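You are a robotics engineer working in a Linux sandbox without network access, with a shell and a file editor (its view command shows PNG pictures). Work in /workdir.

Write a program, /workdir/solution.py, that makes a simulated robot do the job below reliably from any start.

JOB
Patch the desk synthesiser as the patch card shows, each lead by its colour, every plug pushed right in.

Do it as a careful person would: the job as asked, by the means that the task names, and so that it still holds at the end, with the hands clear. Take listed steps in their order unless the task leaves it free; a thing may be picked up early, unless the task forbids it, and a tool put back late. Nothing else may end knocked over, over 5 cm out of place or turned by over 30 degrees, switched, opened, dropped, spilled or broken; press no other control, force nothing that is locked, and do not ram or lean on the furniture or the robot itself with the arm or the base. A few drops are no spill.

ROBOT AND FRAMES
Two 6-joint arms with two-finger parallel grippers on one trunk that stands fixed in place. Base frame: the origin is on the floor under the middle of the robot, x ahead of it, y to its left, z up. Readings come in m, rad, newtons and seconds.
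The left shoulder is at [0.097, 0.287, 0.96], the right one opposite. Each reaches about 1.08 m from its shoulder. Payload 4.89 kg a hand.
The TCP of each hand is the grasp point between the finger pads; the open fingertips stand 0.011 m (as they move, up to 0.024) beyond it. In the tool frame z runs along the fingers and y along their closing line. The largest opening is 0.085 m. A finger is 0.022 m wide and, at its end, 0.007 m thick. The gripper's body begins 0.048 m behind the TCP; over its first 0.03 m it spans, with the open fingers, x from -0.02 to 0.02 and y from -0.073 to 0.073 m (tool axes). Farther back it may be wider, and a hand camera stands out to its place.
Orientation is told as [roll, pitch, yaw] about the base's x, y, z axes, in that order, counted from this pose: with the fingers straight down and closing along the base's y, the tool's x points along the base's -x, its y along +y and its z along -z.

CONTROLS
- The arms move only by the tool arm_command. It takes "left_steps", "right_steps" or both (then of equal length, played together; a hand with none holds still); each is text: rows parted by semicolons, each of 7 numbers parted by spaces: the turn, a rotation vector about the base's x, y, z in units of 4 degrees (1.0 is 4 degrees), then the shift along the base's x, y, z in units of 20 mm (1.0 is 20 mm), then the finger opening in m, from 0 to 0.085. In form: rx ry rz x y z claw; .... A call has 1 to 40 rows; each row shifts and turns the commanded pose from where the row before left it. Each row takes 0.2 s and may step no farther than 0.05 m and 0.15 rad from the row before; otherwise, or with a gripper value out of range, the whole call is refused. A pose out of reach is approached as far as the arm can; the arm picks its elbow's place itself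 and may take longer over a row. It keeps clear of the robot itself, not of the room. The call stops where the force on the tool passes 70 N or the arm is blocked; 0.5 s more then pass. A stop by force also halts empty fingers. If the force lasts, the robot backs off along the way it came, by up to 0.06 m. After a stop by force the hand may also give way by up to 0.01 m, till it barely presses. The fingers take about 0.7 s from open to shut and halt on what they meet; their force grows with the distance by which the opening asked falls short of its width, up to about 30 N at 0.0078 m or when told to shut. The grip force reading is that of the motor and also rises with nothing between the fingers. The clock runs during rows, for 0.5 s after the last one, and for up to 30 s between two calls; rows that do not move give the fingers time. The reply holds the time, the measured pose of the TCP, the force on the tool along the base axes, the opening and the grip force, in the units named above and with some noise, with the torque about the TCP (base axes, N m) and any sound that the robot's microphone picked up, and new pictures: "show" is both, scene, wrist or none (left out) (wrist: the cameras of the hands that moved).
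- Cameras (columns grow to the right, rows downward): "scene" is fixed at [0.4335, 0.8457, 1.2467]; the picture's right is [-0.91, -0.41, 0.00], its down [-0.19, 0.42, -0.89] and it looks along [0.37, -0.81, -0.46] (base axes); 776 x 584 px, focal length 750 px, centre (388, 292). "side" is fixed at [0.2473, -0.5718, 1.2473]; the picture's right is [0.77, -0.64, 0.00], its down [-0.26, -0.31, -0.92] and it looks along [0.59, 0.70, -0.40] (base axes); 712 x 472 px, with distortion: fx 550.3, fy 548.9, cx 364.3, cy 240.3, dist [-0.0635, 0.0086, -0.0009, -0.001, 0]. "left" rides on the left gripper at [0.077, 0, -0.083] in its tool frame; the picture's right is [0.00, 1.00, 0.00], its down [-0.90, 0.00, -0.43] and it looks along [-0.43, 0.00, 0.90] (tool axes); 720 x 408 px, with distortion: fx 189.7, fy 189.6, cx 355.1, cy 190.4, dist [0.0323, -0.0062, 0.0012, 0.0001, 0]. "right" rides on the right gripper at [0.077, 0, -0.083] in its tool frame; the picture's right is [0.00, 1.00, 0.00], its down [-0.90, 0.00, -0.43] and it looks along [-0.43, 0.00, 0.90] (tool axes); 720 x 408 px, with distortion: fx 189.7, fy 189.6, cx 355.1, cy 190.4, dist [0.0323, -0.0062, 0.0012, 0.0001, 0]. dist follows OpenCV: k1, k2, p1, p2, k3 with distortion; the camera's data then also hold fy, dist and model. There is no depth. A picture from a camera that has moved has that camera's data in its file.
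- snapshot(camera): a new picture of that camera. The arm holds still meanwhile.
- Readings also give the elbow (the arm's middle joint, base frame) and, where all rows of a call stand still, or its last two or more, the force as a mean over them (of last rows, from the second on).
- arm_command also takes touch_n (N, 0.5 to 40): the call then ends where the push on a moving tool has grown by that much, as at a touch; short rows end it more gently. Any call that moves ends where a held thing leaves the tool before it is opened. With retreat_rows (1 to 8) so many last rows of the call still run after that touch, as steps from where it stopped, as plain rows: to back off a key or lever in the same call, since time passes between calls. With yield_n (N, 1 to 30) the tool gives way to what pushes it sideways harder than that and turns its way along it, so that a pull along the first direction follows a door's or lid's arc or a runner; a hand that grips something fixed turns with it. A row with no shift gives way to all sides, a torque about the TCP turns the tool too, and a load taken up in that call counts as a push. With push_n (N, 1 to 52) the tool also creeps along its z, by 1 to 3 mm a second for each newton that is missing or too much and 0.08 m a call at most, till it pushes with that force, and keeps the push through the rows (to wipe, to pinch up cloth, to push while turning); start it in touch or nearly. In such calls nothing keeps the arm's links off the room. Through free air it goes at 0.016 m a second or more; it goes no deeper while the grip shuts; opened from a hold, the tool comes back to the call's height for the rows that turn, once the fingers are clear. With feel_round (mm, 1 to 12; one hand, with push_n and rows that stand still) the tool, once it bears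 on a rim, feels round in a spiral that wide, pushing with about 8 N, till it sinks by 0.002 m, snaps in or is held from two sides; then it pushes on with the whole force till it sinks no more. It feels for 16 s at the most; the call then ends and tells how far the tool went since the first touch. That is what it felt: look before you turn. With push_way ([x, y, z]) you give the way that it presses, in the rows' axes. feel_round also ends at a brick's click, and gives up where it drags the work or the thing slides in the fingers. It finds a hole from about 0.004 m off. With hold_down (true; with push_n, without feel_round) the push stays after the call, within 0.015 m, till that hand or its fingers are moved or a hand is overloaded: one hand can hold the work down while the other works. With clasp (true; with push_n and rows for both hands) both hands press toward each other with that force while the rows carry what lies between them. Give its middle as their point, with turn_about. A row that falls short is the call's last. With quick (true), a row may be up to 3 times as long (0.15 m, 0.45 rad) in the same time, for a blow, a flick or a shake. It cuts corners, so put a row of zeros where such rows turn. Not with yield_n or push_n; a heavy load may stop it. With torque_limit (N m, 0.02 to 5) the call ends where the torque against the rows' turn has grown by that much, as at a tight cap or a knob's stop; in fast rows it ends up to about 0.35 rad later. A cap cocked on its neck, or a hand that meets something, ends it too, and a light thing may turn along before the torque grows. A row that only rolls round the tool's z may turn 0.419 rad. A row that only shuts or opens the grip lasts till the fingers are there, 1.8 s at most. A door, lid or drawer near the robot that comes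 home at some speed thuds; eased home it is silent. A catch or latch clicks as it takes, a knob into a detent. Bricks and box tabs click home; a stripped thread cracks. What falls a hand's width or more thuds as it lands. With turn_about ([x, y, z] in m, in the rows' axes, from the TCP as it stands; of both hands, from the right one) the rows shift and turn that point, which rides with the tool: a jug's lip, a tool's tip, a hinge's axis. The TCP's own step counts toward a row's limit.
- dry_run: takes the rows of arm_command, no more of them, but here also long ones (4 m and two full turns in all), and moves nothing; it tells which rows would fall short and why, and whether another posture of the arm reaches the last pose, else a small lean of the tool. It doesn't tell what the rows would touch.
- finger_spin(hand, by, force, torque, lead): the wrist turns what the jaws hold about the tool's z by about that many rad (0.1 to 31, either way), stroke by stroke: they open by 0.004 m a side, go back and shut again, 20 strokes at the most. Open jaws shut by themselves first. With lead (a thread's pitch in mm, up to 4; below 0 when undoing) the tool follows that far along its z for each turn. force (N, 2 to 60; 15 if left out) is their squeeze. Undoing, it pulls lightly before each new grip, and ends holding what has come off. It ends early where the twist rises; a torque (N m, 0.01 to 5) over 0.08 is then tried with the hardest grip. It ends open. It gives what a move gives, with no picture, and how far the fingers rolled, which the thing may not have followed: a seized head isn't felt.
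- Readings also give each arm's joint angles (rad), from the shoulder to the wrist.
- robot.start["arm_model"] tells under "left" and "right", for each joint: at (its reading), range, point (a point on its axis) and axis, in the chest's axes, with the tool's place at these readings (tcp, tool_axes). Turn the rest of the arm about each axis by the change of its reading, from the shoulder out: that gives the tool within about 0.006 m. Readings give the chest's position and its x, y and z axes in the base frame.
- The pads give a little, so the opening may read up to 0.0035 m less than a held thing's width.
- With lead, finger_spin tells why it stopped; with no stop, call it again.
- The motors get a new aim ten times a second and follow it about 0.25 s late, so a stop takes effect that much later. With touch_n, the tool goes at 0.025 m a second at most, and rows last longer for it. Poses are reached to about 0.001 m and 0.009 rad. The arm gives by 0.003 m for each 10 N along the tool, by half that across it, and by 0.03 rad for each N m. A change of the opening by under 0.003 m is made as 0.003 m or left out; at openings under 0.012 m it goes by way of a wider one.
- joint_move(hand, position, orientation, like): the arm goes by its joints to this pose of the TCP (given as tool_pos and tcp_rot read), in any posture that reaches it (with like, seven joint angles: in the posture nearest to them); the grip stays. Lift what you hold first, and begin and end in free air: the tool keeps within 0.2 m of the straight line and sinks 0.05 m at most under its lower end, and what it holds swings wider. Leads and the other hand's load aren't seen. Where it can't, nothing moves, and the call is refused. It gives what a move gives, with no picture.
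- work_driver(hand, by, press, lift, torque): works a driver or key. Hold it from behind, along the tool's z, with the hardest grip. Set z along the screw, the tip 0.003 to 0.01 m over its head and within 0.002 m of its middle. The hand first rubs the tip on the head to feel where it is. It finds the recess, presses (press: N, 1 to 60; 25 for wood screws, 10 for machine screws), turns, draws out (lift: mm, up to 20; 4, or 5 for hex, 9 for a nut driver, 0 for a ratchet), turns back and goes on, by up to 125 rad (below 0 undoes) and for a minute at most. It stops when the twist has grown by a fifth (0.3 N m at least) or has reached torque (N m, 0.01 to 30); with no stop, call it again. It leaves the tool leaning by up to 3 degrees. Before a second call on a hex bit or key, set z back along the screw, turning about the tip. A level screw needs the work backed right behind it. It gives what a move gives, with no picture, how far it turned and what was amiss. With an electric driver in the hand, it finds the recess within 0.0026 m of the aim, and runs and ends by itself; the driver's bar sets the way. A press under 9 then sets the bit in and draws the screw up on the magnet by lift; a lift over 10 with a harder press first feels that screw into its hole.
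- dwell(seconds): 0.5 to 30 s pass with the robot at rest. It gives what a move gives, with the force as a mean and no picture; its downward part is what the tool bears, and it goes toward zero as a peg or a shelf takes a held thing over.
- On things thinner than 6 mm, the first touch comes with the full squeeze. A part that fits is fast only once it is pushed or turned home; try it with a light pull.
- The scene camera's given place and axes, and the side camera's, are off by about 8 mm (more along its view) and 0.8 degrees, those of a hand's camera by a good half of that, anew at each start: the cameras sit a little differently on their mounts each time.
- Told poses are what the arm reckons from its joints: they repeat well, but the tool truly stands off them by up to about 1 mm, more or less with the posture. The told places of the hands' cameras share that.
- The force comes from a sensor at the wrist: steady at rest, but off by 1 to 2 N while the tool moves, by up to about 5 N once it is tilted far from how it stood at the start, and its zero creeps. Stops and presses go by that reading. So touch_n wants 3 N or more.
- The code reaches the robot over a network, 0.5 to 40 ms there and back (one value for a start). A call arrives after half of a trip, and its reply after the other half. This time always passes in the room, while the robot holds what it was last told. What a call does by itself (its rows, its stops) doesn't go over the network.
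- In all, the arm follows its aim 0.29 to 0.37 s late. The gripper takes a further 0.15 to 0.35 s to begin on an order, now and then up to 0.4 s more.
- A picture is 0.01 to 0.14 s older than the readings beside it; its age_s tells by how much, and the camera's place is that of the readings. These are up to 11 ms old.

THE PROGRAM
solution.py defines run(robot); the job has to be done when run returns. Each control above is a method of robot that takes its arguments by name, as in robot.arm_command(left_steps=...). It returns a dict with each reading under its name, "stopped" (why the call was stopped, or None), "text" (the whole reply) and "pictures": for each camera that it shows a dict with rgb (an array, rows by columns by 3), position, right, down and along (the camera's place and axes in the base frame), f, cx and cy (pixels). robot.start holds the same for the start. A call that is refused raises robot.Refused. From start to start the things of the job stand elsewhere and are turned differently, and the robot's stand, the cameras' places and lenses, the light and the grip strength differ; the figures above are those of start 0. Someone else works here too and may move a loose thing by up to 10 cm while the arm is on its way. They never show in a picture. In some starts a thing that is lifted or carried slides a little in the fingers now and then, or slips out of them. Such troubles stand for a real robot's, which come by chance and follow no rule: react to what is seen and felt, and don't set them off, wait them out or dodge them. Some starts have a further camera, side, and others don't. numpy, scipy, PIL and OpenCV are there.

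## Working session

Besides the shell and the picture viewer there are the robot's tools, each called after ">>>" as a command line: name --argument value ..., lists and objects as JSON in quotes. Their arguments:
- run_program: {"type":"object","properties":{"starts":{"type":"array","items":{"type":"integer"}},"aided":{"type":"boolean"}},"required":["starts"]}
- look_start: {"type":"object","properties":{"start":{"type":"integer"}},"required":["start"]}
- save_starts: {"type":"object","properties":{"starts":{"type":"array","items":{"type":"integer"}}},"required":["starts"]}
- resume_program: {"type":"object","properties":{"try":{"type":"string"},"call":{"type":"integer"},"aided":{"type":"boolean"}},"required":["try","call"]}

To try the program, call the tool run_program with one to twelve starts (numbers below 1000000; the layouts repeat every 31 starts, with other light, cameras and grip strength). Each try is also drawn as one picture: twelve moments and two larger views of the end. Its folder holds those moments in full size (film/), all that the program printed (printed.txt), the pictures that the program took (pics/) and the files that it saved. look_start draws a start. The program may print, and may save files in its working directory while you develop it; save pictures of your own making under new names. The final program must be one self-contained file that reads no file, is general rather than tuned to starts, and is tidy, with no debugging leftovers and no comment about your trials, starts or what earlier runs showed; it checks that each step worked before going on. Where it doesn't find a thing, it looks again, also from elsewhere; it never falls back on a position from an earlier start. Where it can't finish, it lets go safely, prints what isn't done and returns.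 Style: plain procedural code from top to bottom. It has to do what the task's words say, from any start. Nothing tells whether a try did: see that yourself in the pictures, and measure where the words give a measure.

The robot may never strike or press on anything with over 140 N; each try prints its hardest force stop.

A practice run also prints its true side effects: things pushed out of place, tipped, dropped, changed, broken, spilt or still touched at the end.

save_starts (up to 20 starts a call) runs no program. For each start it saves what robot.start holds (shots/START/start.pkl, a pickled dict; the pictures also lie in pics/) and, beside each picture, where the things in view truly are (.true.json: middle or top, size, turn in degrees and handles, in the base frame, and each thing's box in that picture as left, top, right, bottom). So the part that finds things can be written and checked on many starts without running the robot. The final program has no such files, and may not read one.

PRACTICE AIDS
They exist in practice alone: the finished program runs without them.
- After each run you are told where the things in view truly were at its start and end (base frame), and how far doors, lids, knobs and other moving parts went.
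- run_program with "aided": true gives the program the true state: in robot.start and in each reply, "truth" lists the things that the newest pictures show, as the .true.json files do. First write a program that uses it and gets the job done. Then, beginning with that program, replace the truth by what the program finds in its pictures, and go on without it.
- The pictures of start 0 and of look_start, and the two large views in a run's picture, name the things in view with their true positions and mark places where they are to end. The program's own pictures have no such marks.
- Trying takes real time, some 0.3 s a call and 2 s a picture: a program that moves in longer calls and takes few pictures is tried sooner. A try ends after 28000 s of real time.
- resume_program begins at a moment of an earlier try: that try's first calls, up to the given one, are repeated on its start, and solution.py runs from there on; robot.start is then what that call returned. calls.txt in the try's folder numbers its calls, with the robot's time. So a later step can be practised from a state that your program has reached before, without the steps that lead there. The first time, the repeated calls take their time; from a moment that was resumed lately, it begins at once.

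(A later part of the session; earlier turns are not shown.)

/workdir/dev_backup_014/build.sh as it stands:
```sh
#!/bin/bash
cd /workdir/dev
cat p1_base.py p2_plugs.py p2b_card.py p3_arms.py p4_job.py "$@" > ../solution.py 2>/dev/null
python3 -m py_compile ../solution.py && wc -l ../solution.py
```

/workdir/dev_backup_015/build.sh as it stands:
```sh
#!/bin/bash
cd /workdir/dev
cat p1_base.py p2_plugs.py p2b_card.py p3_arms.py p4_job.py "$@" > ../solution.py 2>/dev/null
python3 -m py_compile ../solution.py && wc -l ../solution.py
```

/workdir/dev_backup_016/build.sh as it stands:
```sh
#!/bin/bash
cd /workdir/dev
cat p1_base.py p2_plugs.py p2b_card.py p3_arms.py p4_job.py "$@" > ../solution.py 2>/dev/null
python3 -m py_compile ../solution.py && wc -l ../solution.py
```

>>> run_program --starts '[3114,3119,31020,31022,620026,620030,63,70,77,83]' --aided true

```text
start 3114: the program ran to its end; ended at 805 s after 375 calls; force stops 0; side effects: none; picture: runs/017_start3114/film.png
truly, at the start (base frame, m): yellow patch lead middle [0.787, 0.325, 0.747]; yellow patch plug middle [0.916, 0.346, 0.75], turned -88.0 degrees; yellow patch plug middle [0.918, 0.315, 0.75], turned -88.0 degrees; green patch lead middle [0.736, -0.311, 0.747]; green patch plug middle [0.868, -0.307, 0.75], turned -95.0 degrees; green patch plug middle [0.865, -0.338, 0.75], turned -95.0 degrees; red patch lead middle [0.784, 0.387, 0.747]; red patch plug middle [0.914, 0.408, 0.75], turned -88.0 degrees; red patch plug middle [0.915, 0.377, 0.75], turned -88.0 degrees; blue patch lead middle [0.789, 0.263, 0.747]; blue patch plug middle [0.919, 0.284, 0.75], turned -88.0 degrees; blue patch plug middle [0.92, 0.253, 0.75], turned -88.0 degrees; white patch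 lead middle [0.743, -0.227, 0.747]; white patch plug middle [0.875, -0.223, 0.75], turned -95.0 degrees; white patch plug middle [0.872, -0.254, 0.75], turned -95.0 degrees; left lead tray middle [0.813, 0.326, 0.745], turned -88.0 degrees
truly, at the end (base frame, m): yellow patch lead middle [0.72, 0.067, 0.759]; yellow patch plug middle [0.836, 0.111, 0.78], turned -84.0 degrees; yellow patch plug middle [0.844, 0.03, 0.78], turned -86.0 degrees; green patch lead middle [0.728, 0.071, 0.768]; green patch plug middle [0.832, 0.164, 0.78], turned 96.0 degrees; green patch plug middle [0.847, 0.003, 0.78], turned -85.0 degrees; red patch lead middle [0.75, 0.019, 0.769]; red patch plug middle [0.834, 0.137, 0.78], turned -84.0 degrees; red patch plug middle [0.854, -0.077, 0.78], turned -96.0 degrees; blue patch lead middle [0.747, -0.021, 0.76]; blue patch plug middle [0.838, 0.084, 0.78], turned -84.0 degrees; blue patch plug middle [0.857, -0.104, 0.78], turned -85.0 degrees; white patch lead middle [0.724, 0.015, 0.76]; white patch plug middle [0.842, 0.057, 0.78], turned 98.0 degrees; white patch plug middle [0.849, -0.024, 0.78], turned -85.0 degrees; right lead tray middle [0.766, -0.272, 0.745], turned -95.0 degrees
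fails 0 real 1344

start 3119: the program ran to its end; ended at 1264 s after 599 calls; force stops 0; side effects: none; picture: runs/017_start3119/film.png
truly, at the start (base frame, m): yellow patch lead middle [0.751, 0.316, 0.747]; yellow patch plug middle [0.881, 0.333, 0.75], turned -89.0 degrees; yellow patch plug middle [0.882, 0.302, 0.75], turned -89.0 degrees; green patch lead middle [0.749, -0.33, 0.747]; green patch plug middle [0.879, -0.312, 0.75], turned -89.0 degrees; green patch plug middle [0.88, -0.343, 0.75], turned -89.0 degrees; red patch lead middle [0.751, 0.378, 0.747]; red patch plug middle [0.881, 0.395, 0.75], turned -89.0 degrees; red patch plug middle [0.881, 0.364, 0.75], turned -89.0 degrees; blue patch lead middle [0.752, 0.254, 0.747]; blue patch plug middle [0.882, 0.271, 0.75], turned -89.0 degrees; blue patch plug middle [0.883, 0.24, 0.75], turned -89.0 degrees; white patch lead middle [0.747, -0.246, 0.747]; white patch plug middle [0.878, -0.228, 0.75], turned -89.0 degrees; white patch plug middle [0.878, -0.259, 0.75], turned -89.0 degrees; right lead tray middle [0.775, -0.288, 0.745], turned -89.0 degrees
truly, at the end (base frame, m): yellow patch lead middle [0.707, 0.041, 0.762]; yellow patch plug middle [0.827, 0.092, 0.78], turned -92.0 degrees; yellow patch plug middle [0.824, 0.011, 0.78], turned -92.0 degrees; green patch lead middle [0.714, 0.062, 0.769]; green patch plug middle [0.829, 0.146, 0.78], turned 91.0 degrees; green patch plug middle [0.823, -0.016, 0.78], turned -92.0 degrees; red patch lead middle [0.724, 0.016, 0.776]; red patch plug middle [0.828, 0.119, 0.78], turned -92.0 degrees; red patch plug middle [0.82, -0.097, 0.78], turned 87.0 degrees; blue patch lead middle [0.725, -0.02, 0.757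]; blue patch plug middle [0.826, 0.065, 0.78], turned -92.0 degrees; blue patch plug middle [0.819, -0.124, 0.78], turned -93.0 degrees; white patch lead middle [0.702, 0.004, 0.762]; white patch plug middle [0.824, 0.038, 0.78], turned -92.0 degrees; white patch plug middle [0.822, -0.043, 0.78], turned -92.0 degrees; right lead tray middle [0.775, -0.288, 0.745], turned -89.0 degrees
fails 2 real 2277

start 31020: the program ran to its end; ended at 1312 s after 629 calls; force stops 0; side effects: none; picture: runs/017_start31020/film.png
truly, at the start (base frame, m): yellow patch lead middle [0.81, 0.373, 0.747]; yellow patch plug middle [0.94, 0.39, 0.75], turned -90.0 degrees; yellow patch plug middle [0.94, 0.359, 0.75], turned -90.0 degrees; green patch lead middle [0.746, -0.258, 0.747]; green patch plug middle [0.877, -0.252, 0.75], turned -94.0 degrees; green patch plug middle [0.875, -0.283, 0.75], turned -94.0 degrees; red patch lead middle [0.81, 0.436, 0.747]; red patch plug middle [0.94, 0.452, 0.75], turned -90.0 degrees; red patch plug middle [0.94, 0.42, 0.75], turned -90.0 degrees; blue patch lead middle [0.81, 0.312, 0.747]; blue patch plug middle [0.941, 0.327, 0.75], turned -90.0 degrees; blue patch plug middle [0.941, 0.297, 0.75], turned -90.0 degrees; white patch lead middle [0.751, -0.174, 0.747]; white patch plug middle [0.883, -0.168, 0.75], turned -94.0 degrees; white patch plug middle [0.881, -0.199, 0.75], turned -94.0 degrees; left lead tray middle [0.836, 0.374, 0.745], turned -90.0 degrees
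truly, at the end (base frame, m): yellow patch lead middle [0.697, 0.101, 0.765]; yellow patch plug middle [0.81, 0.153, 0.78], turned -86.0 degrees; yellow patch plug middle [0.816, 0.073, 0.78], turned -85.0 degrees; green patch lead middle [0.701, 0.089, 0.767]; green patch plug middle [0.817, 0.046, 0.78], turned -86.0 degrees; green patch plug middle [0.806, 0.207, 0.78], turned -86.0 degrees; red patch lead middle [0.711, 0.067, 0.772]; red patch plug middle [0.808, 0.18, 0.78], turned -86.0 degrees; red patch plug middle [0.824, -0.035, 0.78], turned 93.0 degrees; blue patch lead middle [0.709, 0.034, 0.76]; blue patch plug middle [0.811, 0.126, 0.78], turned -86.0 degrees; blue patch plug middle [0.826, -0.062, 0.78], turned -84.0 degrees; white patch lead middle [0.712, 0.062, 0.762]; white patch plug middle [0.813, 0.1, 0.78], turned 93.0 degrees; white patch plug middle [0.819, 0.019, 0.78], turned -86.0 degrees; right lead tray middle [0.775, -0.218, 0.745], turned -94.0 degrees
fails 4 real 2330

start 31022: the program ran to its end; ended at 1817 s after 936 calls; force stops 0; side effects: none; picture: runs/017_start31022/film.png
truly, at the start (base frame, m): yellow patch lead middle [0.785, 0.373, 0.747]; yellow patch plug middle [0.916, 0.381, 0.75], turned -93.0 degrees; yellow patch plug middle [0.914, 0.35, 0.75], turned -93.0 degrees; green patch lead middle [0.748, -0.28, 0.747]; green patch plug middle [0.877, -0.256, 0.75], turned -86.0 degrees; green patch plug middle [0.879, -0.287, 0.75], turned -86.0 degrees; red patch lead middle [0.789, 0.435, 0.747]; red patch plug middle [0.92, 0.443, 0.75], turned -93.0 degrees; red patch plug middle [0.918, 0.411, 0.75], turned -93.0 degrees; blue patch lead middle [0.781, 0.311, 0.747];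 blue patch plug middle [0.912, 0.319, 0.75], turned -93.0 degrees; blue patch plug middle [0.911, 0.288, 0.75], turned -93.0 degrees; white patch lead middle [0.742, -0.196, 0.747]; white patch plug middle [0.871, -0.172, 0.75], turned -86.0 degrees; white patch plug middle [0.873, -0.203, 0.75], turned -86.0 degrees; right lead tray middle [0.771, -0.237, 0.745], turned -86.0 degrees
truly, at the end (base frame, m): yellow patch lead middle [0.7, 0.048, 0.761]; yellow patch plug middle [0.806, 0.121, 0.78], turned -76.0 degrees; yellow patch plug middle [0.825, 0.042, 0.78], turned -76.0 degrees; green patch lead middle [0.69, -0.037, 0.751]; green patch plug middle [0.784, -0.099, 0.746], turned -85.0 degrees; green patch plug middle [0.831, 0.016, 0.78], turned -76.0 degrees; red patch lead middle [0.729, 0.021, 0.765]; red patch plug middle [0.799, 0.147, 0.78], turned -76.0 degrees; red patch plug middle [0.851, -0.063, 0.78], turned -77.0 degrees; blue patch lead middle [0.734, -0.039, 0.754]; blue patch plug middle [0.811, 0.094, 0.78], turned -76.0 degrees; blue patch plug middle [0.857, -0.089, 0.78], turned -75.0 degrees; white patch lead middle [0.708, 0.006, 0.757]; white patch plug middle [0.817, 0.068, 0.78], turned -76.0 degrees; white patch plug middle [0.837, -0.01, 0.78], turned -77.0 degrees; right lead tray middle [0.814, -0.208, 0.745], turned -91.0 degrees
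dev stop
fails 3 real 2795

start 620026: the program ran to its end; ended at 1880 s after 968 calls; force stops 0; side effects: none; picture: runs/017_start620026/film.png
truly, at the start (base frame, m): yellow patch lead middle [0.753, 0.373, 0.747]; yellow patch plug middle [0.883, 0.386, 0.75], turned -91.0 degrees; yellow patch plug middle [0.883, 0.355, 0.75], turned -91.0 degrees; green patch lead middle [0.744, -0.267, 0.747]; green patch plug middle [0.876, -0.262, 0.75], turned -94.0 degrees; green patch plug middle [0.873, -0.293, 0.75], turned -94.0 degrees; red patch lead middle [0.754, 0.435, 0.747]; red patch plug middle [0.884, 0.449, 0.75], turned -91.0 degrees; red patch plug middle [0.884, 0.417, 0.75], turned -91.0 degrees; blue patch lead middle [0.752, 0.311, 0.747]; blue patch plug middle [0.883, 0.324, 0.75], turned -91.0 degrees; blue patch plug middle [0.882, 0.294, 0.75], turned -91.0 degrees; white patch lead middle [0.751, -0.183, 0.747]; white patch plug middle [0.882, -0.178, 0.75], turned -94.0 degrees; white patch plug middle [0.88, -0.209, 0.75], turned -94.0 degrees; left lead tray middle [0.779, 0.372, 0.745], turned -91.0 degrees
truly, at the end (base frame, m): yellow patch lead middle [0.688, 0.132, 0.783]; yellow patch plug middle [0.812, 0.169, 0.78], turned -99.0 degrees; yellow patch plug middle [0.8, 0.089, 0.78], turned -99.0 degrees; green patch lead middle [0.698, 0.16, 0.757]; green patch plug middle [0.821, 0.222, 0.78], turned -115.0 degrees; green patch plug middle [0.795, 0.062, 0.78], turned -100.0 degrees; red patch lead middle [0.676, 0.196, 0.755]; red patch plug middle [0.743, 0.071, 0.748], turned 39.0 degrees; red patch plug middle [0.817, 0.196, 0.78], turned 79.0 degrees; blue patch lead middle [0.696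, 0.065, 0.753]; blue patch plug middle [0.806, 0.142, 0.78], turned -99.0 degrees; blue patch plug middle [0.778, -0.044, 0.78], turned 80.0 degrees; white patch lead middle [0.678, 0.092, 0.758]; white patch plug middle [0.803, 0.116, 0.78], turned 91.0 degrees; white patch plug middle [0.791, 0.036, 0.78], turned -99.0 degrees; desk synthesiser middle [0.873, 0.077, 0.799], turned -99.0 degrees
dev stop
fails 5 real 3055

start 620030: the program ran to its end; ended at 905 s after 435 calls; force stops 0; side effects: none; picture: runs/017_start620030/film.png
truly, at the start (base frame, m): yellow patch lead middle [0.772, 0.312, 0.747]; yellow patch plug middle [0.902, 0.329, 0.75], turned -89.0 degrees; yellow patch plug middle [0.902, 0.298, 0.75], turned -89.0 degrees; green patch lead middle [0.736, -0.315, 0.747]; green patch plug middle [0.866, -0.297, 0.75], turned -89.0 degrees; green patch plug middle [0.867, -0.328, 0.75], turned -89.0 degrees; red patch lead middle [0.771, 0.374, 0.747]; red patch plug middle [0.901, 0.391, 0.75], turned -89.0 degrees; red patch plug middle [0.901, 0.359, 0.75], turned -89.0 degrees; blue patch lead middle [0.772, 0.25, 0.747]; blue patch plug middle [0.902, 0.266, 0.75], turned -89.0 degrees; blue patch plug middle [0.903, 0.236, 0.75], turned -89.0 degrees; white patch lead middle [0.735, -0.231, 0.747]; white patch plug middle [0.865, -0.213, 0.75], turned -89.0 degrees; white patch plug middle [0.865, -0.244, 0.75], turned -89.0 degrees; left lead tray middle [0.798, 0.312, 0.745], turned -89.0 degrees
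truly, at the end (base frame, m): yellow patch lead middle [0.705, 0.101, 0.758]; yellow patch plug middle [0.831, 0.112, 0.78], turned -103.0 degrees; yellow patch plug middle [0.813, 0.034, 0.78], turned -104.0 degrees; green patch lead middle [0.715, 0.109, 0.767]; green patch plug middle [0.844, 0.165, 0.78], turned -104.0 degrees; green patch plug middle [0.806, 0.007, 0.78], turned -104.0 degrees; red patch lead middle [0.72, 0.056, 0.769]; red patch plug middle [0.838, 0.138, 0.78], turned -103.0 degrees; red patch plug middle [0.787, -0.071, 0.78], turned -104.0 degrees; blue patch lead middle [0.704, 0.021, 0.764]; blue patch plug middle [0.825, 0.086, 0.78], turned -103.0 degrees; blue patch plug middle [0.781, -0.097, 0.78], turned -104.0 degrees; white patch lead middle [0.692, 0.041, 0.755]; white patch plug middle [0.8, -0.019, 0.78], turned -104.0 degrees; white patch plug middle [0.819, 0.06, 0.78], turned -103.0 degrees; right lead tray middle [0.762, -0.273, 0.745], turned -89.0 degrees
fails 2 real 1547

start 63: the program ran to its end; ended at 1784 s after 919 calls; force stops 0; side effects: none; picture: runs/017_start63/film.png
truly, at the start (base frame, m): yellow patch lead middle [0.743, 0.257, 0.747]; yellow patch plug middle [0.873, 0.275, 0.75], turned -89.0 degrees; yellow patch plug middle [0.873, 0.244, 0.75], turned -89.0 degrees; green patch lead middle [0.731, -0.375, 0.747]; green patch plug middle [0.861, -0.356, 0.75], turned -88.0 degrees; green patch plug middle [0.862, -0.387, 0.75], turned -88.0 degrees; red patch lead middle [0.742, 0.319, 0.747]; red patch plug middle [0.872, 0.337, 0.75], turned -89.0 degrees; red patch plug middle [0.872, 0.305, 0.75], turned -89.0 degrees; blue patch lead middle [0.744, 0.195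, 0.747]; blue patch plug middle [0.874, 0.212, 0.75], turned -89.0 degrees; blue patch plug middle [0.874, 0.182, 0.75], turned -89.0 degrees; white patch lead middle [0.728, -0.291, 0.747]; white patch plug middle [0.858, -0.272, 0.75], turned -88.0 degrees; white patch plug middle [0.859, -0.303, 0.75], turned -88.0 degrees; empty can middle [0.445, -0.71, 0.957], turned 180.0 degrees
truly, at the end (base frame, m): yellow patch lead middle [0.729, 0.056, 0.754]; yellow patch plug middle [0.85, 0.064, 0.78], turned -105.0 degrees; yellow patch plug middle [0.829, -0.015, 0.78], turned -105.0 degrees; green patch lead middle [0.74, 0.062, 0.76]; green patch plug middle [0.822, -0.041, 0.78], turned -105.0 degrees; green patch plug middle [0.864, 0.116, 0.78], turned 76.0 degrees; red patch lead middle [0.733, 0.02, 0.765]; red patch plug middle [0.857, 0.09, 0.78], turned 75.0 degrees; red patch plug middle [0.801, -0.119, 0.78], turned 75.0 degrees; blue patch lead middle [0.72, -0.028, 0.756]; blue patch plug middle [0.794, -0.145, 0.78], turned -105.0 degrees; blue patch plug middle [0.843, 0.037, 0.78], turned -105.0 degrees; white patch lead middle [0.711, 0.01, 0.757]; white patch plug middle [0.836, 0.011, 0.78], turned -105.0 degrees; white patch plug middle [0.815, -0.067, 0.78], turned -105.0 degrees; right lead tray middle [0.756, -0.332, 0.745], turned -88.0 degrees
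fails 4 real 2867

start 70: the program ran to its end; ended at 834 s after 393 calls; force stops 0; side effects: none; picture: runs/017_start70/film.png
truly, at the start (base frame, m): yellow patch lead middle [0.807, 0.289, 0.747]; yellow patch plug middle [0.938, 0.287, 0.75], turned -98.0 degrees; yellow patch plug middle [0.934, 0.257, 0.75], turned -98.0 degrees; green patch lead middle [0.801, -0.398, 0.747]; green patch plug middle [0.928, -0.365, 0.75], turned -82.0 degrees; green patch plug middle [0.933, -0.395, 0.75], turned -82.0 degrees; red patch lead middle [0.815, 0.351, 0.747]; red patch plug middle [0.946, 0.349, 0.75], turned -98.0 degrees; red patch plug middle [0.942, 0.318, 0.75], turned -98.0 degrees; blue patch lead middle [0.798, 0.228, 0.747]; blue patch plug middle [0.93, 0.226, 0.75], turned -98.0 degrees; blue patch plug middle [0.926, 0.195, 0.75], turned -98.0 degrees; white patch lead middle [0.789, -0.315, 0.747]; white patch plug middle [0.916, -0.281, 0.75], turned -82.0 degrees; white patch plug middle [0.921, -0.312, 0.75], turned -82.0 degrees; white player clock key middle [0.495, 0.71, 0.786], slid to -0.0 (shut 0.0, open 0.003)
truly, at the end (base frame, m): yellow patch lead middle [0.731, 0.036, 0.761]; yellow patch plug middle [0.857, 0.063, 0.78], turned -97.0 degrees; yellow patch plug middle [0.847, -0.017, 0.78], turned 82.0 degrees; green patch lead middle [0.741, 0.042, 0.768]; green patch plug middle [0.864, 0.116, 0.78], turned -97.0 degrees; green patch plug middle [0.843, -0.044, 0.78], turned -97.0 degrees; red patch lead middle [0.749, -0.005, 0.769]; red patch plug middle [0.86, 0.089, 0.78], turned -97.0 degrees; red patch plug middle [0.834, -0.125, 0.78], turned 83.0 degrees; blue patch lead middle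 [0.742, -0.044, 0.76]; blue patch plug middle [0.854, 0.036, 0.78], turned -97.0 degrees; blue patch plug middle [0.83, -0.151, 0.78], turned -98.0 degrees; white patch lead middle [0.725, -0.012, 0.76]; white patch plug middle [0.85, 0.009, 0.78], turned -98.0 degrees; white patch plug middle [0.84, -0.071, 0.78], turned -98.0 degrees; right lead tray middle [0.822, -0.353, 0.745], turned -82.0 degrees
truly, parts that move: white player clock key slides from 0 (shut) to 3 (open) mm: -0 at the start, -0 to -0 on the way, -0 at the end
fails 0 real 1397

start 77: the program ran to its end; ended at 797 s after 379 calls; force stops 0; side effects: none; picture: runs/017_start77/film.png
truly, at the start (base frame, m): yellow patch lead middle [0.837, 0.374, 0.747]; yellow patch plug middle [0.968, 0.383, 0.75], turned -93.0 degrees; yellow patch plug middle [0.966, 0.352, 0.75], turned -93.0 degrees; green patch lead middle [0.797, -0.302, 0.747]; green patch plug middle [0.925, -0.271, 0.75], turned -83.0 degrees; green patch plug middle [0.929, -0.302, 0.75], turned -83.0 degrees; red patch lead middle [0.84, 0.436, 0.747]; red patch plug middle [0.971, 0.445, 0.75], turned -93.0 degrees; red patch plug middle [0.969, 0.413, 0.75], turned -93.0 degrees; blue patch lead middle [0.833, 0.312, 0.747]; blue patch plug middle [0.964, 0.321, 0.75], turned -93.0 degrees; blue patch plug middle [0.963, 0.29, 0.75], turned -93.0 degrees; white patch lead middle [0.787, -0.219, 0.747]; white patch plug middle [0.915, -0.188, 0.75], turned -83.0 degrees; white patch plug middle [0.919, -0.219, 0.75], turned -83.0 degrees
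truly, at the end (base frame, m): yellow patch lead middle [0.744, 0.079, 0.761]; yellow patch plug middle [0.853, 0.134, 0.78], turned -79.0 degrees; yellow patch plug middle [0.868, 0.055, 0.78], turned -79.0 degrees; green patch lead middle [0.748, 0.083, 0.767]; green patch plug middle [0.843, 0.187, 0.78], turned 102.0 degrees; green patch plug middle [0.873, 0.028, 0.78], turned -80.0 degrees; red patch lead middle [0.773, 0.037, 0.767]; red patch plug middle [0.848, 0.16, 0.78], turned -79.0 degrees; red patch plug middle [0.888, -0.052, 0.78], turned -80.0 degrees; blue patch lead middle [0.773, -0.005, 0.761]; blue patch plug middle [0.858, 0.107, 0.78], turned -79.0 degrees; blue patch plug middle [0.893, -0.078, 0.78], turned -79.0 degrees; white patch lead middle [0.75, 0.029, 0.758]; white patch plug middle [0.863, 0.081, 0.78], turned -79.0 degrees; white patch plug middle [0.878, 0.002, 0.78], turned -80.0 degrees; empty can middle [0.495, -0.61, 0.957], turned 180.0 degrees
fails 0 real 1413

start 83: the program ran to its end; ended at 985 s after 472 calls; force stops 0; side effects: none; picture: runs/017_start83/film.png
truly, at the start (base frame, m): yellow patch lead middle [0.795, 0.374, 0.747]; yellow patch plug middle [0.922, 0.34, 0.75], turned -112.0 degrees; yellow patch plug middle [0.911, 0.312, 0.75], turned -112.0 degrees; green patch lead middle [0.746, -0.333, 0.747]; green patch plug middle [0.876, -0.31, 0.75], turned -87.0 degrees; green patch plug middle [0.878, -0.341, 0.75], turned -87.0 degrees; red patch lead middle [0.818, 0.432, 0.747]; red patch plug middle [0.945, 0.398, 0.75], turned -112.0 degrees; red patch plug middle [0.933, 0.369, 0.75], turned -112.0 degrees; blue patch lead middle [0.772, 0.317, 0.747]; blue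 patch plug middle [0.899, 0.283, 0.75], turned -112.0 degrees; blue patch plug middle [0.888, 0.254, 0.75], turned -112.0 degrees; white patch lead middle [0.741, -0.249, 0.747]; white patch plug middle [0.871, -0.226, 0.75], turned -87.0 degrees; white patch plug middle [0.873, -0.257, 0.75], turned -87.0 degrees; white player clock key middle [0.445, 0.76, 0.786], slid to -0.0 (shut 0.0, open 0.003)
truly, at the end (base frame, m): yellow patch lead middle [0.685, 0.093, 0.758]; yellow patch plug middle [0.809, 0.12, 0.78], turned 79.0 degrees; yellow patch plug middle [0.794, 0.04, 0.78], turned 78.0 degrees; green patch lead middle [0.697, 0.105, 0.763]; green patch plug middle [0.821, 0.173, 0.78], turned -102.0 degrees; green patch plug middle [0.788, 0.014, 0.78], turned -101.0 degrees; red patch lead middle [0.693, 0.06, 0.768]; red patch plug middle [0.815, 0.146, 0.78], turned -101.0 degrees; red patch plug middle [0.773, -0.066, 0.78], turned 78.0 degrees; blue patch lead middle [0.699, 0.036, 0.759]; blue patch plug middle [0.804, 0.093, 0.78], turned -101.0 degrees; blue patch plug middle [0.768, -0.092, 0.78], turned -102.0 degrees; white patch lead middle [0.671, 0.039, 0.757]; white patch plug middle [0.784, -0.013, 0.78], turned -101.0 degrees; white patch plug middle [0.799, 0.067, 0.78], turned -101.0 degrees; right lead tray middle [0.77, -0.29, 0.745], turned -87.0 degrees
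truly, parts that move: white player clock key slides from 0 (shut) to 3 (open) mm: -0 at the start, -0 to -0 on the way, -0 at the end
fails 3 real 1694
```

```bash
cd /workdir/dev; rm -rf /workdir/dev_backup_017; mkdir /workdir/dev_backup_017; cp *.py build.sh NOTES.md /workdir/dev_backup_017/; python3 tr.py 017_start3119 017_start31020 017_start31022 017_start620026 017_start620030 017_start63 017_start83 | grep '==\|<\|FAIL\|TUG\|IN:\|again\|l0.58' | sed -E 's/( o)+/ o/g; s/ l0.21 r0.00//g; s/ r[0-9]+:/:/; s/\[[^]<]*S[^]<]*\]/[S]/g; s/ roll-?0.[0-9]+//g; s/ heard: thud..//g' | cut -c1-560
```

```text
== 017_start3119
blue 3 c28 t50: o P(y0.0 w24) <rise -4.5> [S]
yellow 5 c200 t418: o P(y0.4 w24) <drop at [ 1. -41. 14.]> FAIL o P(y-0.7 l0.03 r0.28 w18) LD o P(y-0.9 w24) IN:True [-26.2:1x -26.0:19 -22.4:26 -16.9:23 -14.0:22 -12.0:20 -11.8:7 -11.7:8 -11.7:8 -11.8:6 B -11.5:2 -48.4:1 -48.3:1 -31.1:1 -31.1:1] o P(y-0.6 l0.03 r0.40 w18)! o NOGRIP o <slide -7.8> P(y0.4 w24) o P(y0.3 l0.03 r0.00 w18) o P(y0.3 l0.03 r0.00 w18) o TUG o P(y0.2 l0.05 r0.00 w18)! o P(y-1.1 l0.58 r0.00 w18) IN:False [-25.8:2x -25.5:19 -16.7:10 -12.6:8 -12.8:3 -12.7:4 -12.4:3 -12.5:3] FAIL LD o P(y-0.5 w24) [S]
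== 017_start31020
blue 3 c28 t50: o P(y0.0 w24) <drop at [-71. -98. 94.]> FAIL o P(y-1.1 l0.03 r0.28 w18) LD o P(y-1.1 w24) [S]
white 4 c174 t348: o P(y-0.3 l0.03 r0.28 w18) LD o P(y-0.4 w24) <drop at [-25. -77. 55.]> FAIL o P(y0.9 w24) IN:False [-24.0:1x -23.9:20 -23.6:36 -12.0:13 -12.1:6 -12.2:4 -12.0:5 -12.3:4] FAIL LD o c? o c? c? o c? c? TUG o P(y1.6 l0.05 r0.00 w18)! o P(y-0.4 w24) [S]
green 6 c390 t798: o P(y-0.1 w24) <rise -6.7> [-28.9:1x -28.7:8] FAIL LD o P(y-0.7 w24) [S]
green 0 c455 t958: o <slide 3.4> P(y0.7 l0.58 r0.00 w18)! o P(y0.9 l0.58 r0.00 w18)! o P(y1.2 l0.58 r0.00 w18)! o P(y1.4 w18) IN:True [S]
== 017_start31022
blue 3 c28 t50: o <slide -5.8> P(y-0.1 w24) [S]
yellow 5 c218 t442: o P(y0.7 w24) <drop at [-277. 103. 19.]> FAIL o P(y0.7 w24) <rise 2.2> [S]
green 0 c299 t611: o P(y-0.6 w24) <drop at [ 95. -76. 75.]> FAIL o P(y-0.2 l0.58 r0.00 w18) LD o P(y-0.7 l0.03 r0.28 w18) o P(y-0.5 l0.03 r0.40 w18)! o P(y-0.4 l0.03 r0.40 w18)! o TUG o P(y-0.3 l0.05 r0.00 w18)! o P(y-0.5 l0.03 r0.28 w18)! o P(y-0.1 l0.58 r0.00 w18)! o c? o TUG o P(y-0.9 l0.05 r0.00 w18)! o P(y0.2 l0.03 r-0.28 w18)!
red 9 c526 t1058: o P(y1.0 w24) <drop at [-346. -90. 34.]> FAIL o P(y1.5 l0.03 r0.28 w18) LD o P(y1.5 w24) [S]
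green 0 c595 t1196: o P(y0.1 l0.03 r-0.28 w18)! o TUG o P(y0.0 l0.05 r0.00 w18)! o c? o TUG o P(y0.2 l0.05 r0.00 w18) o TUG o P(y-0.7 l0.05 r0.00 w18)! o TUG o P(y-0.3 l0.05 r0.00 w18)! o TUG o P(y-0.9 l0.05 r0.00 w18)! o TUG o P(y-0.0 l0.05 r0.00 w18)! o TUG o P(y0.3 l0.05 r0.00 w18)! o TUG o P(y-0.2 l0.05 r0.00 w18)! o TUG o P(y0.3 l0.05 r0.00 w18)!
== 017_start620026
blue 3 c28 t52: o P(y-0.0 w24) IN:True [-22.7:6x -20.9:10 -18.3:21 -17.0:23 -15.5:25 -12.6:21 -12.6:8 -12.6:9 -12.6:6 -12.6:8 B -10.5:1 -50.3:1 -49.8:0 -38.2:4x]
white 7 c115 t227: o P(y-0.1 w24) <drop at [281. -72. 35.]> FAIL o P(y0.5 w24) [S]
red 1 c322 t668: o P(y-0.0 l0.03 r0.28 w18) LD o P(y0.0 w24) <drop at [-400. -4. 39.]> FAIL o P(y0.1 l0.03 r-0.28 w18) LD o P(y0.1 w24) <drop at [-108. -100. 99.]> FAIL o P(y0.3 w24) [S]
red 9 c421 t865: o P(y0.4 l0.58 r0.00 w18)! o P(y0.4 l0.58 r-0.28 w18)! o TUG o P(y0.2 l0.05 r0.00 w18) o TUG o P(y-0.0 l0.05 r0.00 w18) o TUG o P(y0.2 l0.05 r0.00 w18) o P(y-0.0 l0.03 r0.28 w18)! o TUG o P(y-0.2 l0.05 r0.00 w18)! o TUG o P(y-0.2 l0.05 r0.00 w18)! o TUG o P(y-0.5 l0.05 r0.00 w18) o TUG o
red 9 c704 t1388: o P(y-0.0 l0.58 r0.00 w18) o P(y-0.1 l0.58 r0.00 w18)! o TUG o P(y-0.2 l0.05 r0.00 w18)! o TUG o P(y-0.2 l0.05 r0.00 w18)! o TUG o P(y-0.3 l0.05 r0.00 w18)! o TUG o P(y-0.2 l0.05 r0.00 w18)! o P(y-0.0 l0.58 r0.00 w18) <drop at [-66. -85. -25.]> FAIL o P(y0.1 w24) FAIL o P(y-0.8 l0.03 r0.28 w18)! o TUG o P(y-0.0 l0.05 r0.00 w18)
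== 017_start620030
white 4 c60 t122: o P(y-0.5 w24) <drop at [255. 85. 19.]> FAIL o P(y-0.7 l0.03 r0.28 w18) LD o P(y-0.7 w24) <drop at [274. -90. 35.]> FAIL o P(y-1.2 w24) [S]
red 1 c348 t717: o P(y0.0 l0.03 r0.28 w18) LD o P(y0.1 w24) <rise 5.2> [S]
== 017_start63
blue 3 c28 t52: o <slide -8.2> P(y0.0 w24) <drop at [-55. -40. 14.]> FAIL o P(y0.0 l0.03 r-0.28 w18) LD o P(y0.0 w24) [S]
blue 10 c102 t198: o c? o <slide -8.2> P(y-0.1 l0.58 r0.00 w18)! o TUG o P(y-0.2 l0.05 r0.00 w18) o P(y-0.6 w24) [S]
white 4 c225 t455: o <slide 7.7> P(y-0.5 w24) [S]
green 6 c316 t656: o P(y0.0 w24) <drop at [353. -17. 35.]> FAIL o P(y0.2 w24) [S]
red 1 c394 t823: o P(y0.0 l0.03 r0.28 w18) LD o P(y0.0 w24) <drop at [-223. -91. 74.]> FAIL o P(y-0.0 w24) <drop at [-161. -90. 84.]> FAIL o P(y-0.1 w18) [S]
red 9 c476 t981: o P(y-0.1 l0.58 r0.28 w18)! o TUG o P(y-0.7 l0.05 r0.00 w18)! o P(y-0.3 l0.58 r0.28 w18)! o P(y-0.2 l0.58 r0.00 w18)! o P(y-0.2 l0.58 r0.28 w18)! o P(y-0.2 l0.58 r0.00 w18)! o P(y-0.3 l0.58 r0.00 w18)! o P(y-0.3 l0.58 r0.28 w18)! o P(y-0.3 l0.58 r0.00 w18)! o <slide -7.2> P(y-0.3 l0.58 r0.28 w18)!
red 9 c635 t1255: o P(y-0.4 l0.58 r0.00 w18)! o P(y-0.4 l0.58 r0.00 w18)! o P(y-0.4 l0.58 r0.00 w18)! o P(y-0.4 l0.58 r0.00 w18)! o P(y-0.4 l0.58 r0.00 w18)! o c? o TUG o P(y-0.3 l0.05 r0.00 w18) o P(y-0.4 l0.58 r0.00 w18)! o P(y-0.4 l0.58 r0.00 w18)! o TUG o P(y-0.7 l0.05 r0.00 w18) o P(y-0.7 l0.58 r0.00 w18)!
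red 9 c816 t1574: o P(y-0.8 l0.58 r0.00 w18)! o TUG o P(y-0.9 l0.05 r0.00 w18)! o P(y-0.9 l0.58 r0.00 w18) LD o P(y-0.4 w24) [S]
== 017_start83
white 7 c106 t207: o P(y0.1 w24) <rise -4.9> [S]
white 4 c137 t280: o P(y-0.6 w24) <drop at [-27. -62. 34.]> FAIL o P(y0.3 l0.03 r-0.28 w18) LD o P(y0.3 l0.03 r-0.28 w18) LD o P(y0.7 w24) [S]
yellow 2 c229 t473: o P(y-0.4 w24) <drop at [-320. -72. 35.]> FAIL o P(y-0.6 w24) <drop at [-207. -94. 62.]> FAIL o P(y-0.5 w24) [S]
```

```bash
cd /workdir; ls; ls dev | head -100; wc -l dev/p*.py; cat dev/build.sh
```

```text
__pycache__
dev
dev_backup_010
dev_backup_014
dev_backup_015
dev_backup_016
dev_backup_017
pics
runs
shots
solution.py
start0
view
ba.py
build.sh
c1.py
c2.py
c3.py
cam.py
card_probe.py
cardviews.pkl
e1.py
e2.py
e3.py
ed.py
faults.py
force_behind.py
h1.py
h2.py
h3.py
h4.py
k1.py
k10.py
k11.py
k12.py
k13.py
k14.py
k15.py
k16.py
k17.py
k18.py
k19.py
k2.py
k3.py
k4.py
k5.py
k6.py
k7.py
k8.py
k9.py
layouts.pkl
log_tail.py
lv.py
p1_base.py
p2_plugs.py
p2b_card.py
p3_arms.py
p4_job.py
probe_lib.py
sheet.py
stats.py
survey_run.py
t1.py
t10.py
t2.py
t3.py
t4.py
t5.py
t6.py
t7.py
t8.py
t9.py
tr.py
  284 dev/p1_base.py
  161 dev/p2_plugs.py
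   79 dev/p2b_card.py
  194 dev/p3_arms.py
  632 dev/p4_job.py
   28 dev/probe_lib.py
 1378 total
#!/bin/bash
cd /workdir/dev
cat p1_base.py p2_plugs.py p2b_card.py p3_arms.py p4_job.py "$@" > ../solution.py 2>/dev/null
python3 -m py_compile ../solution.py && wc -l ../solution.py
```

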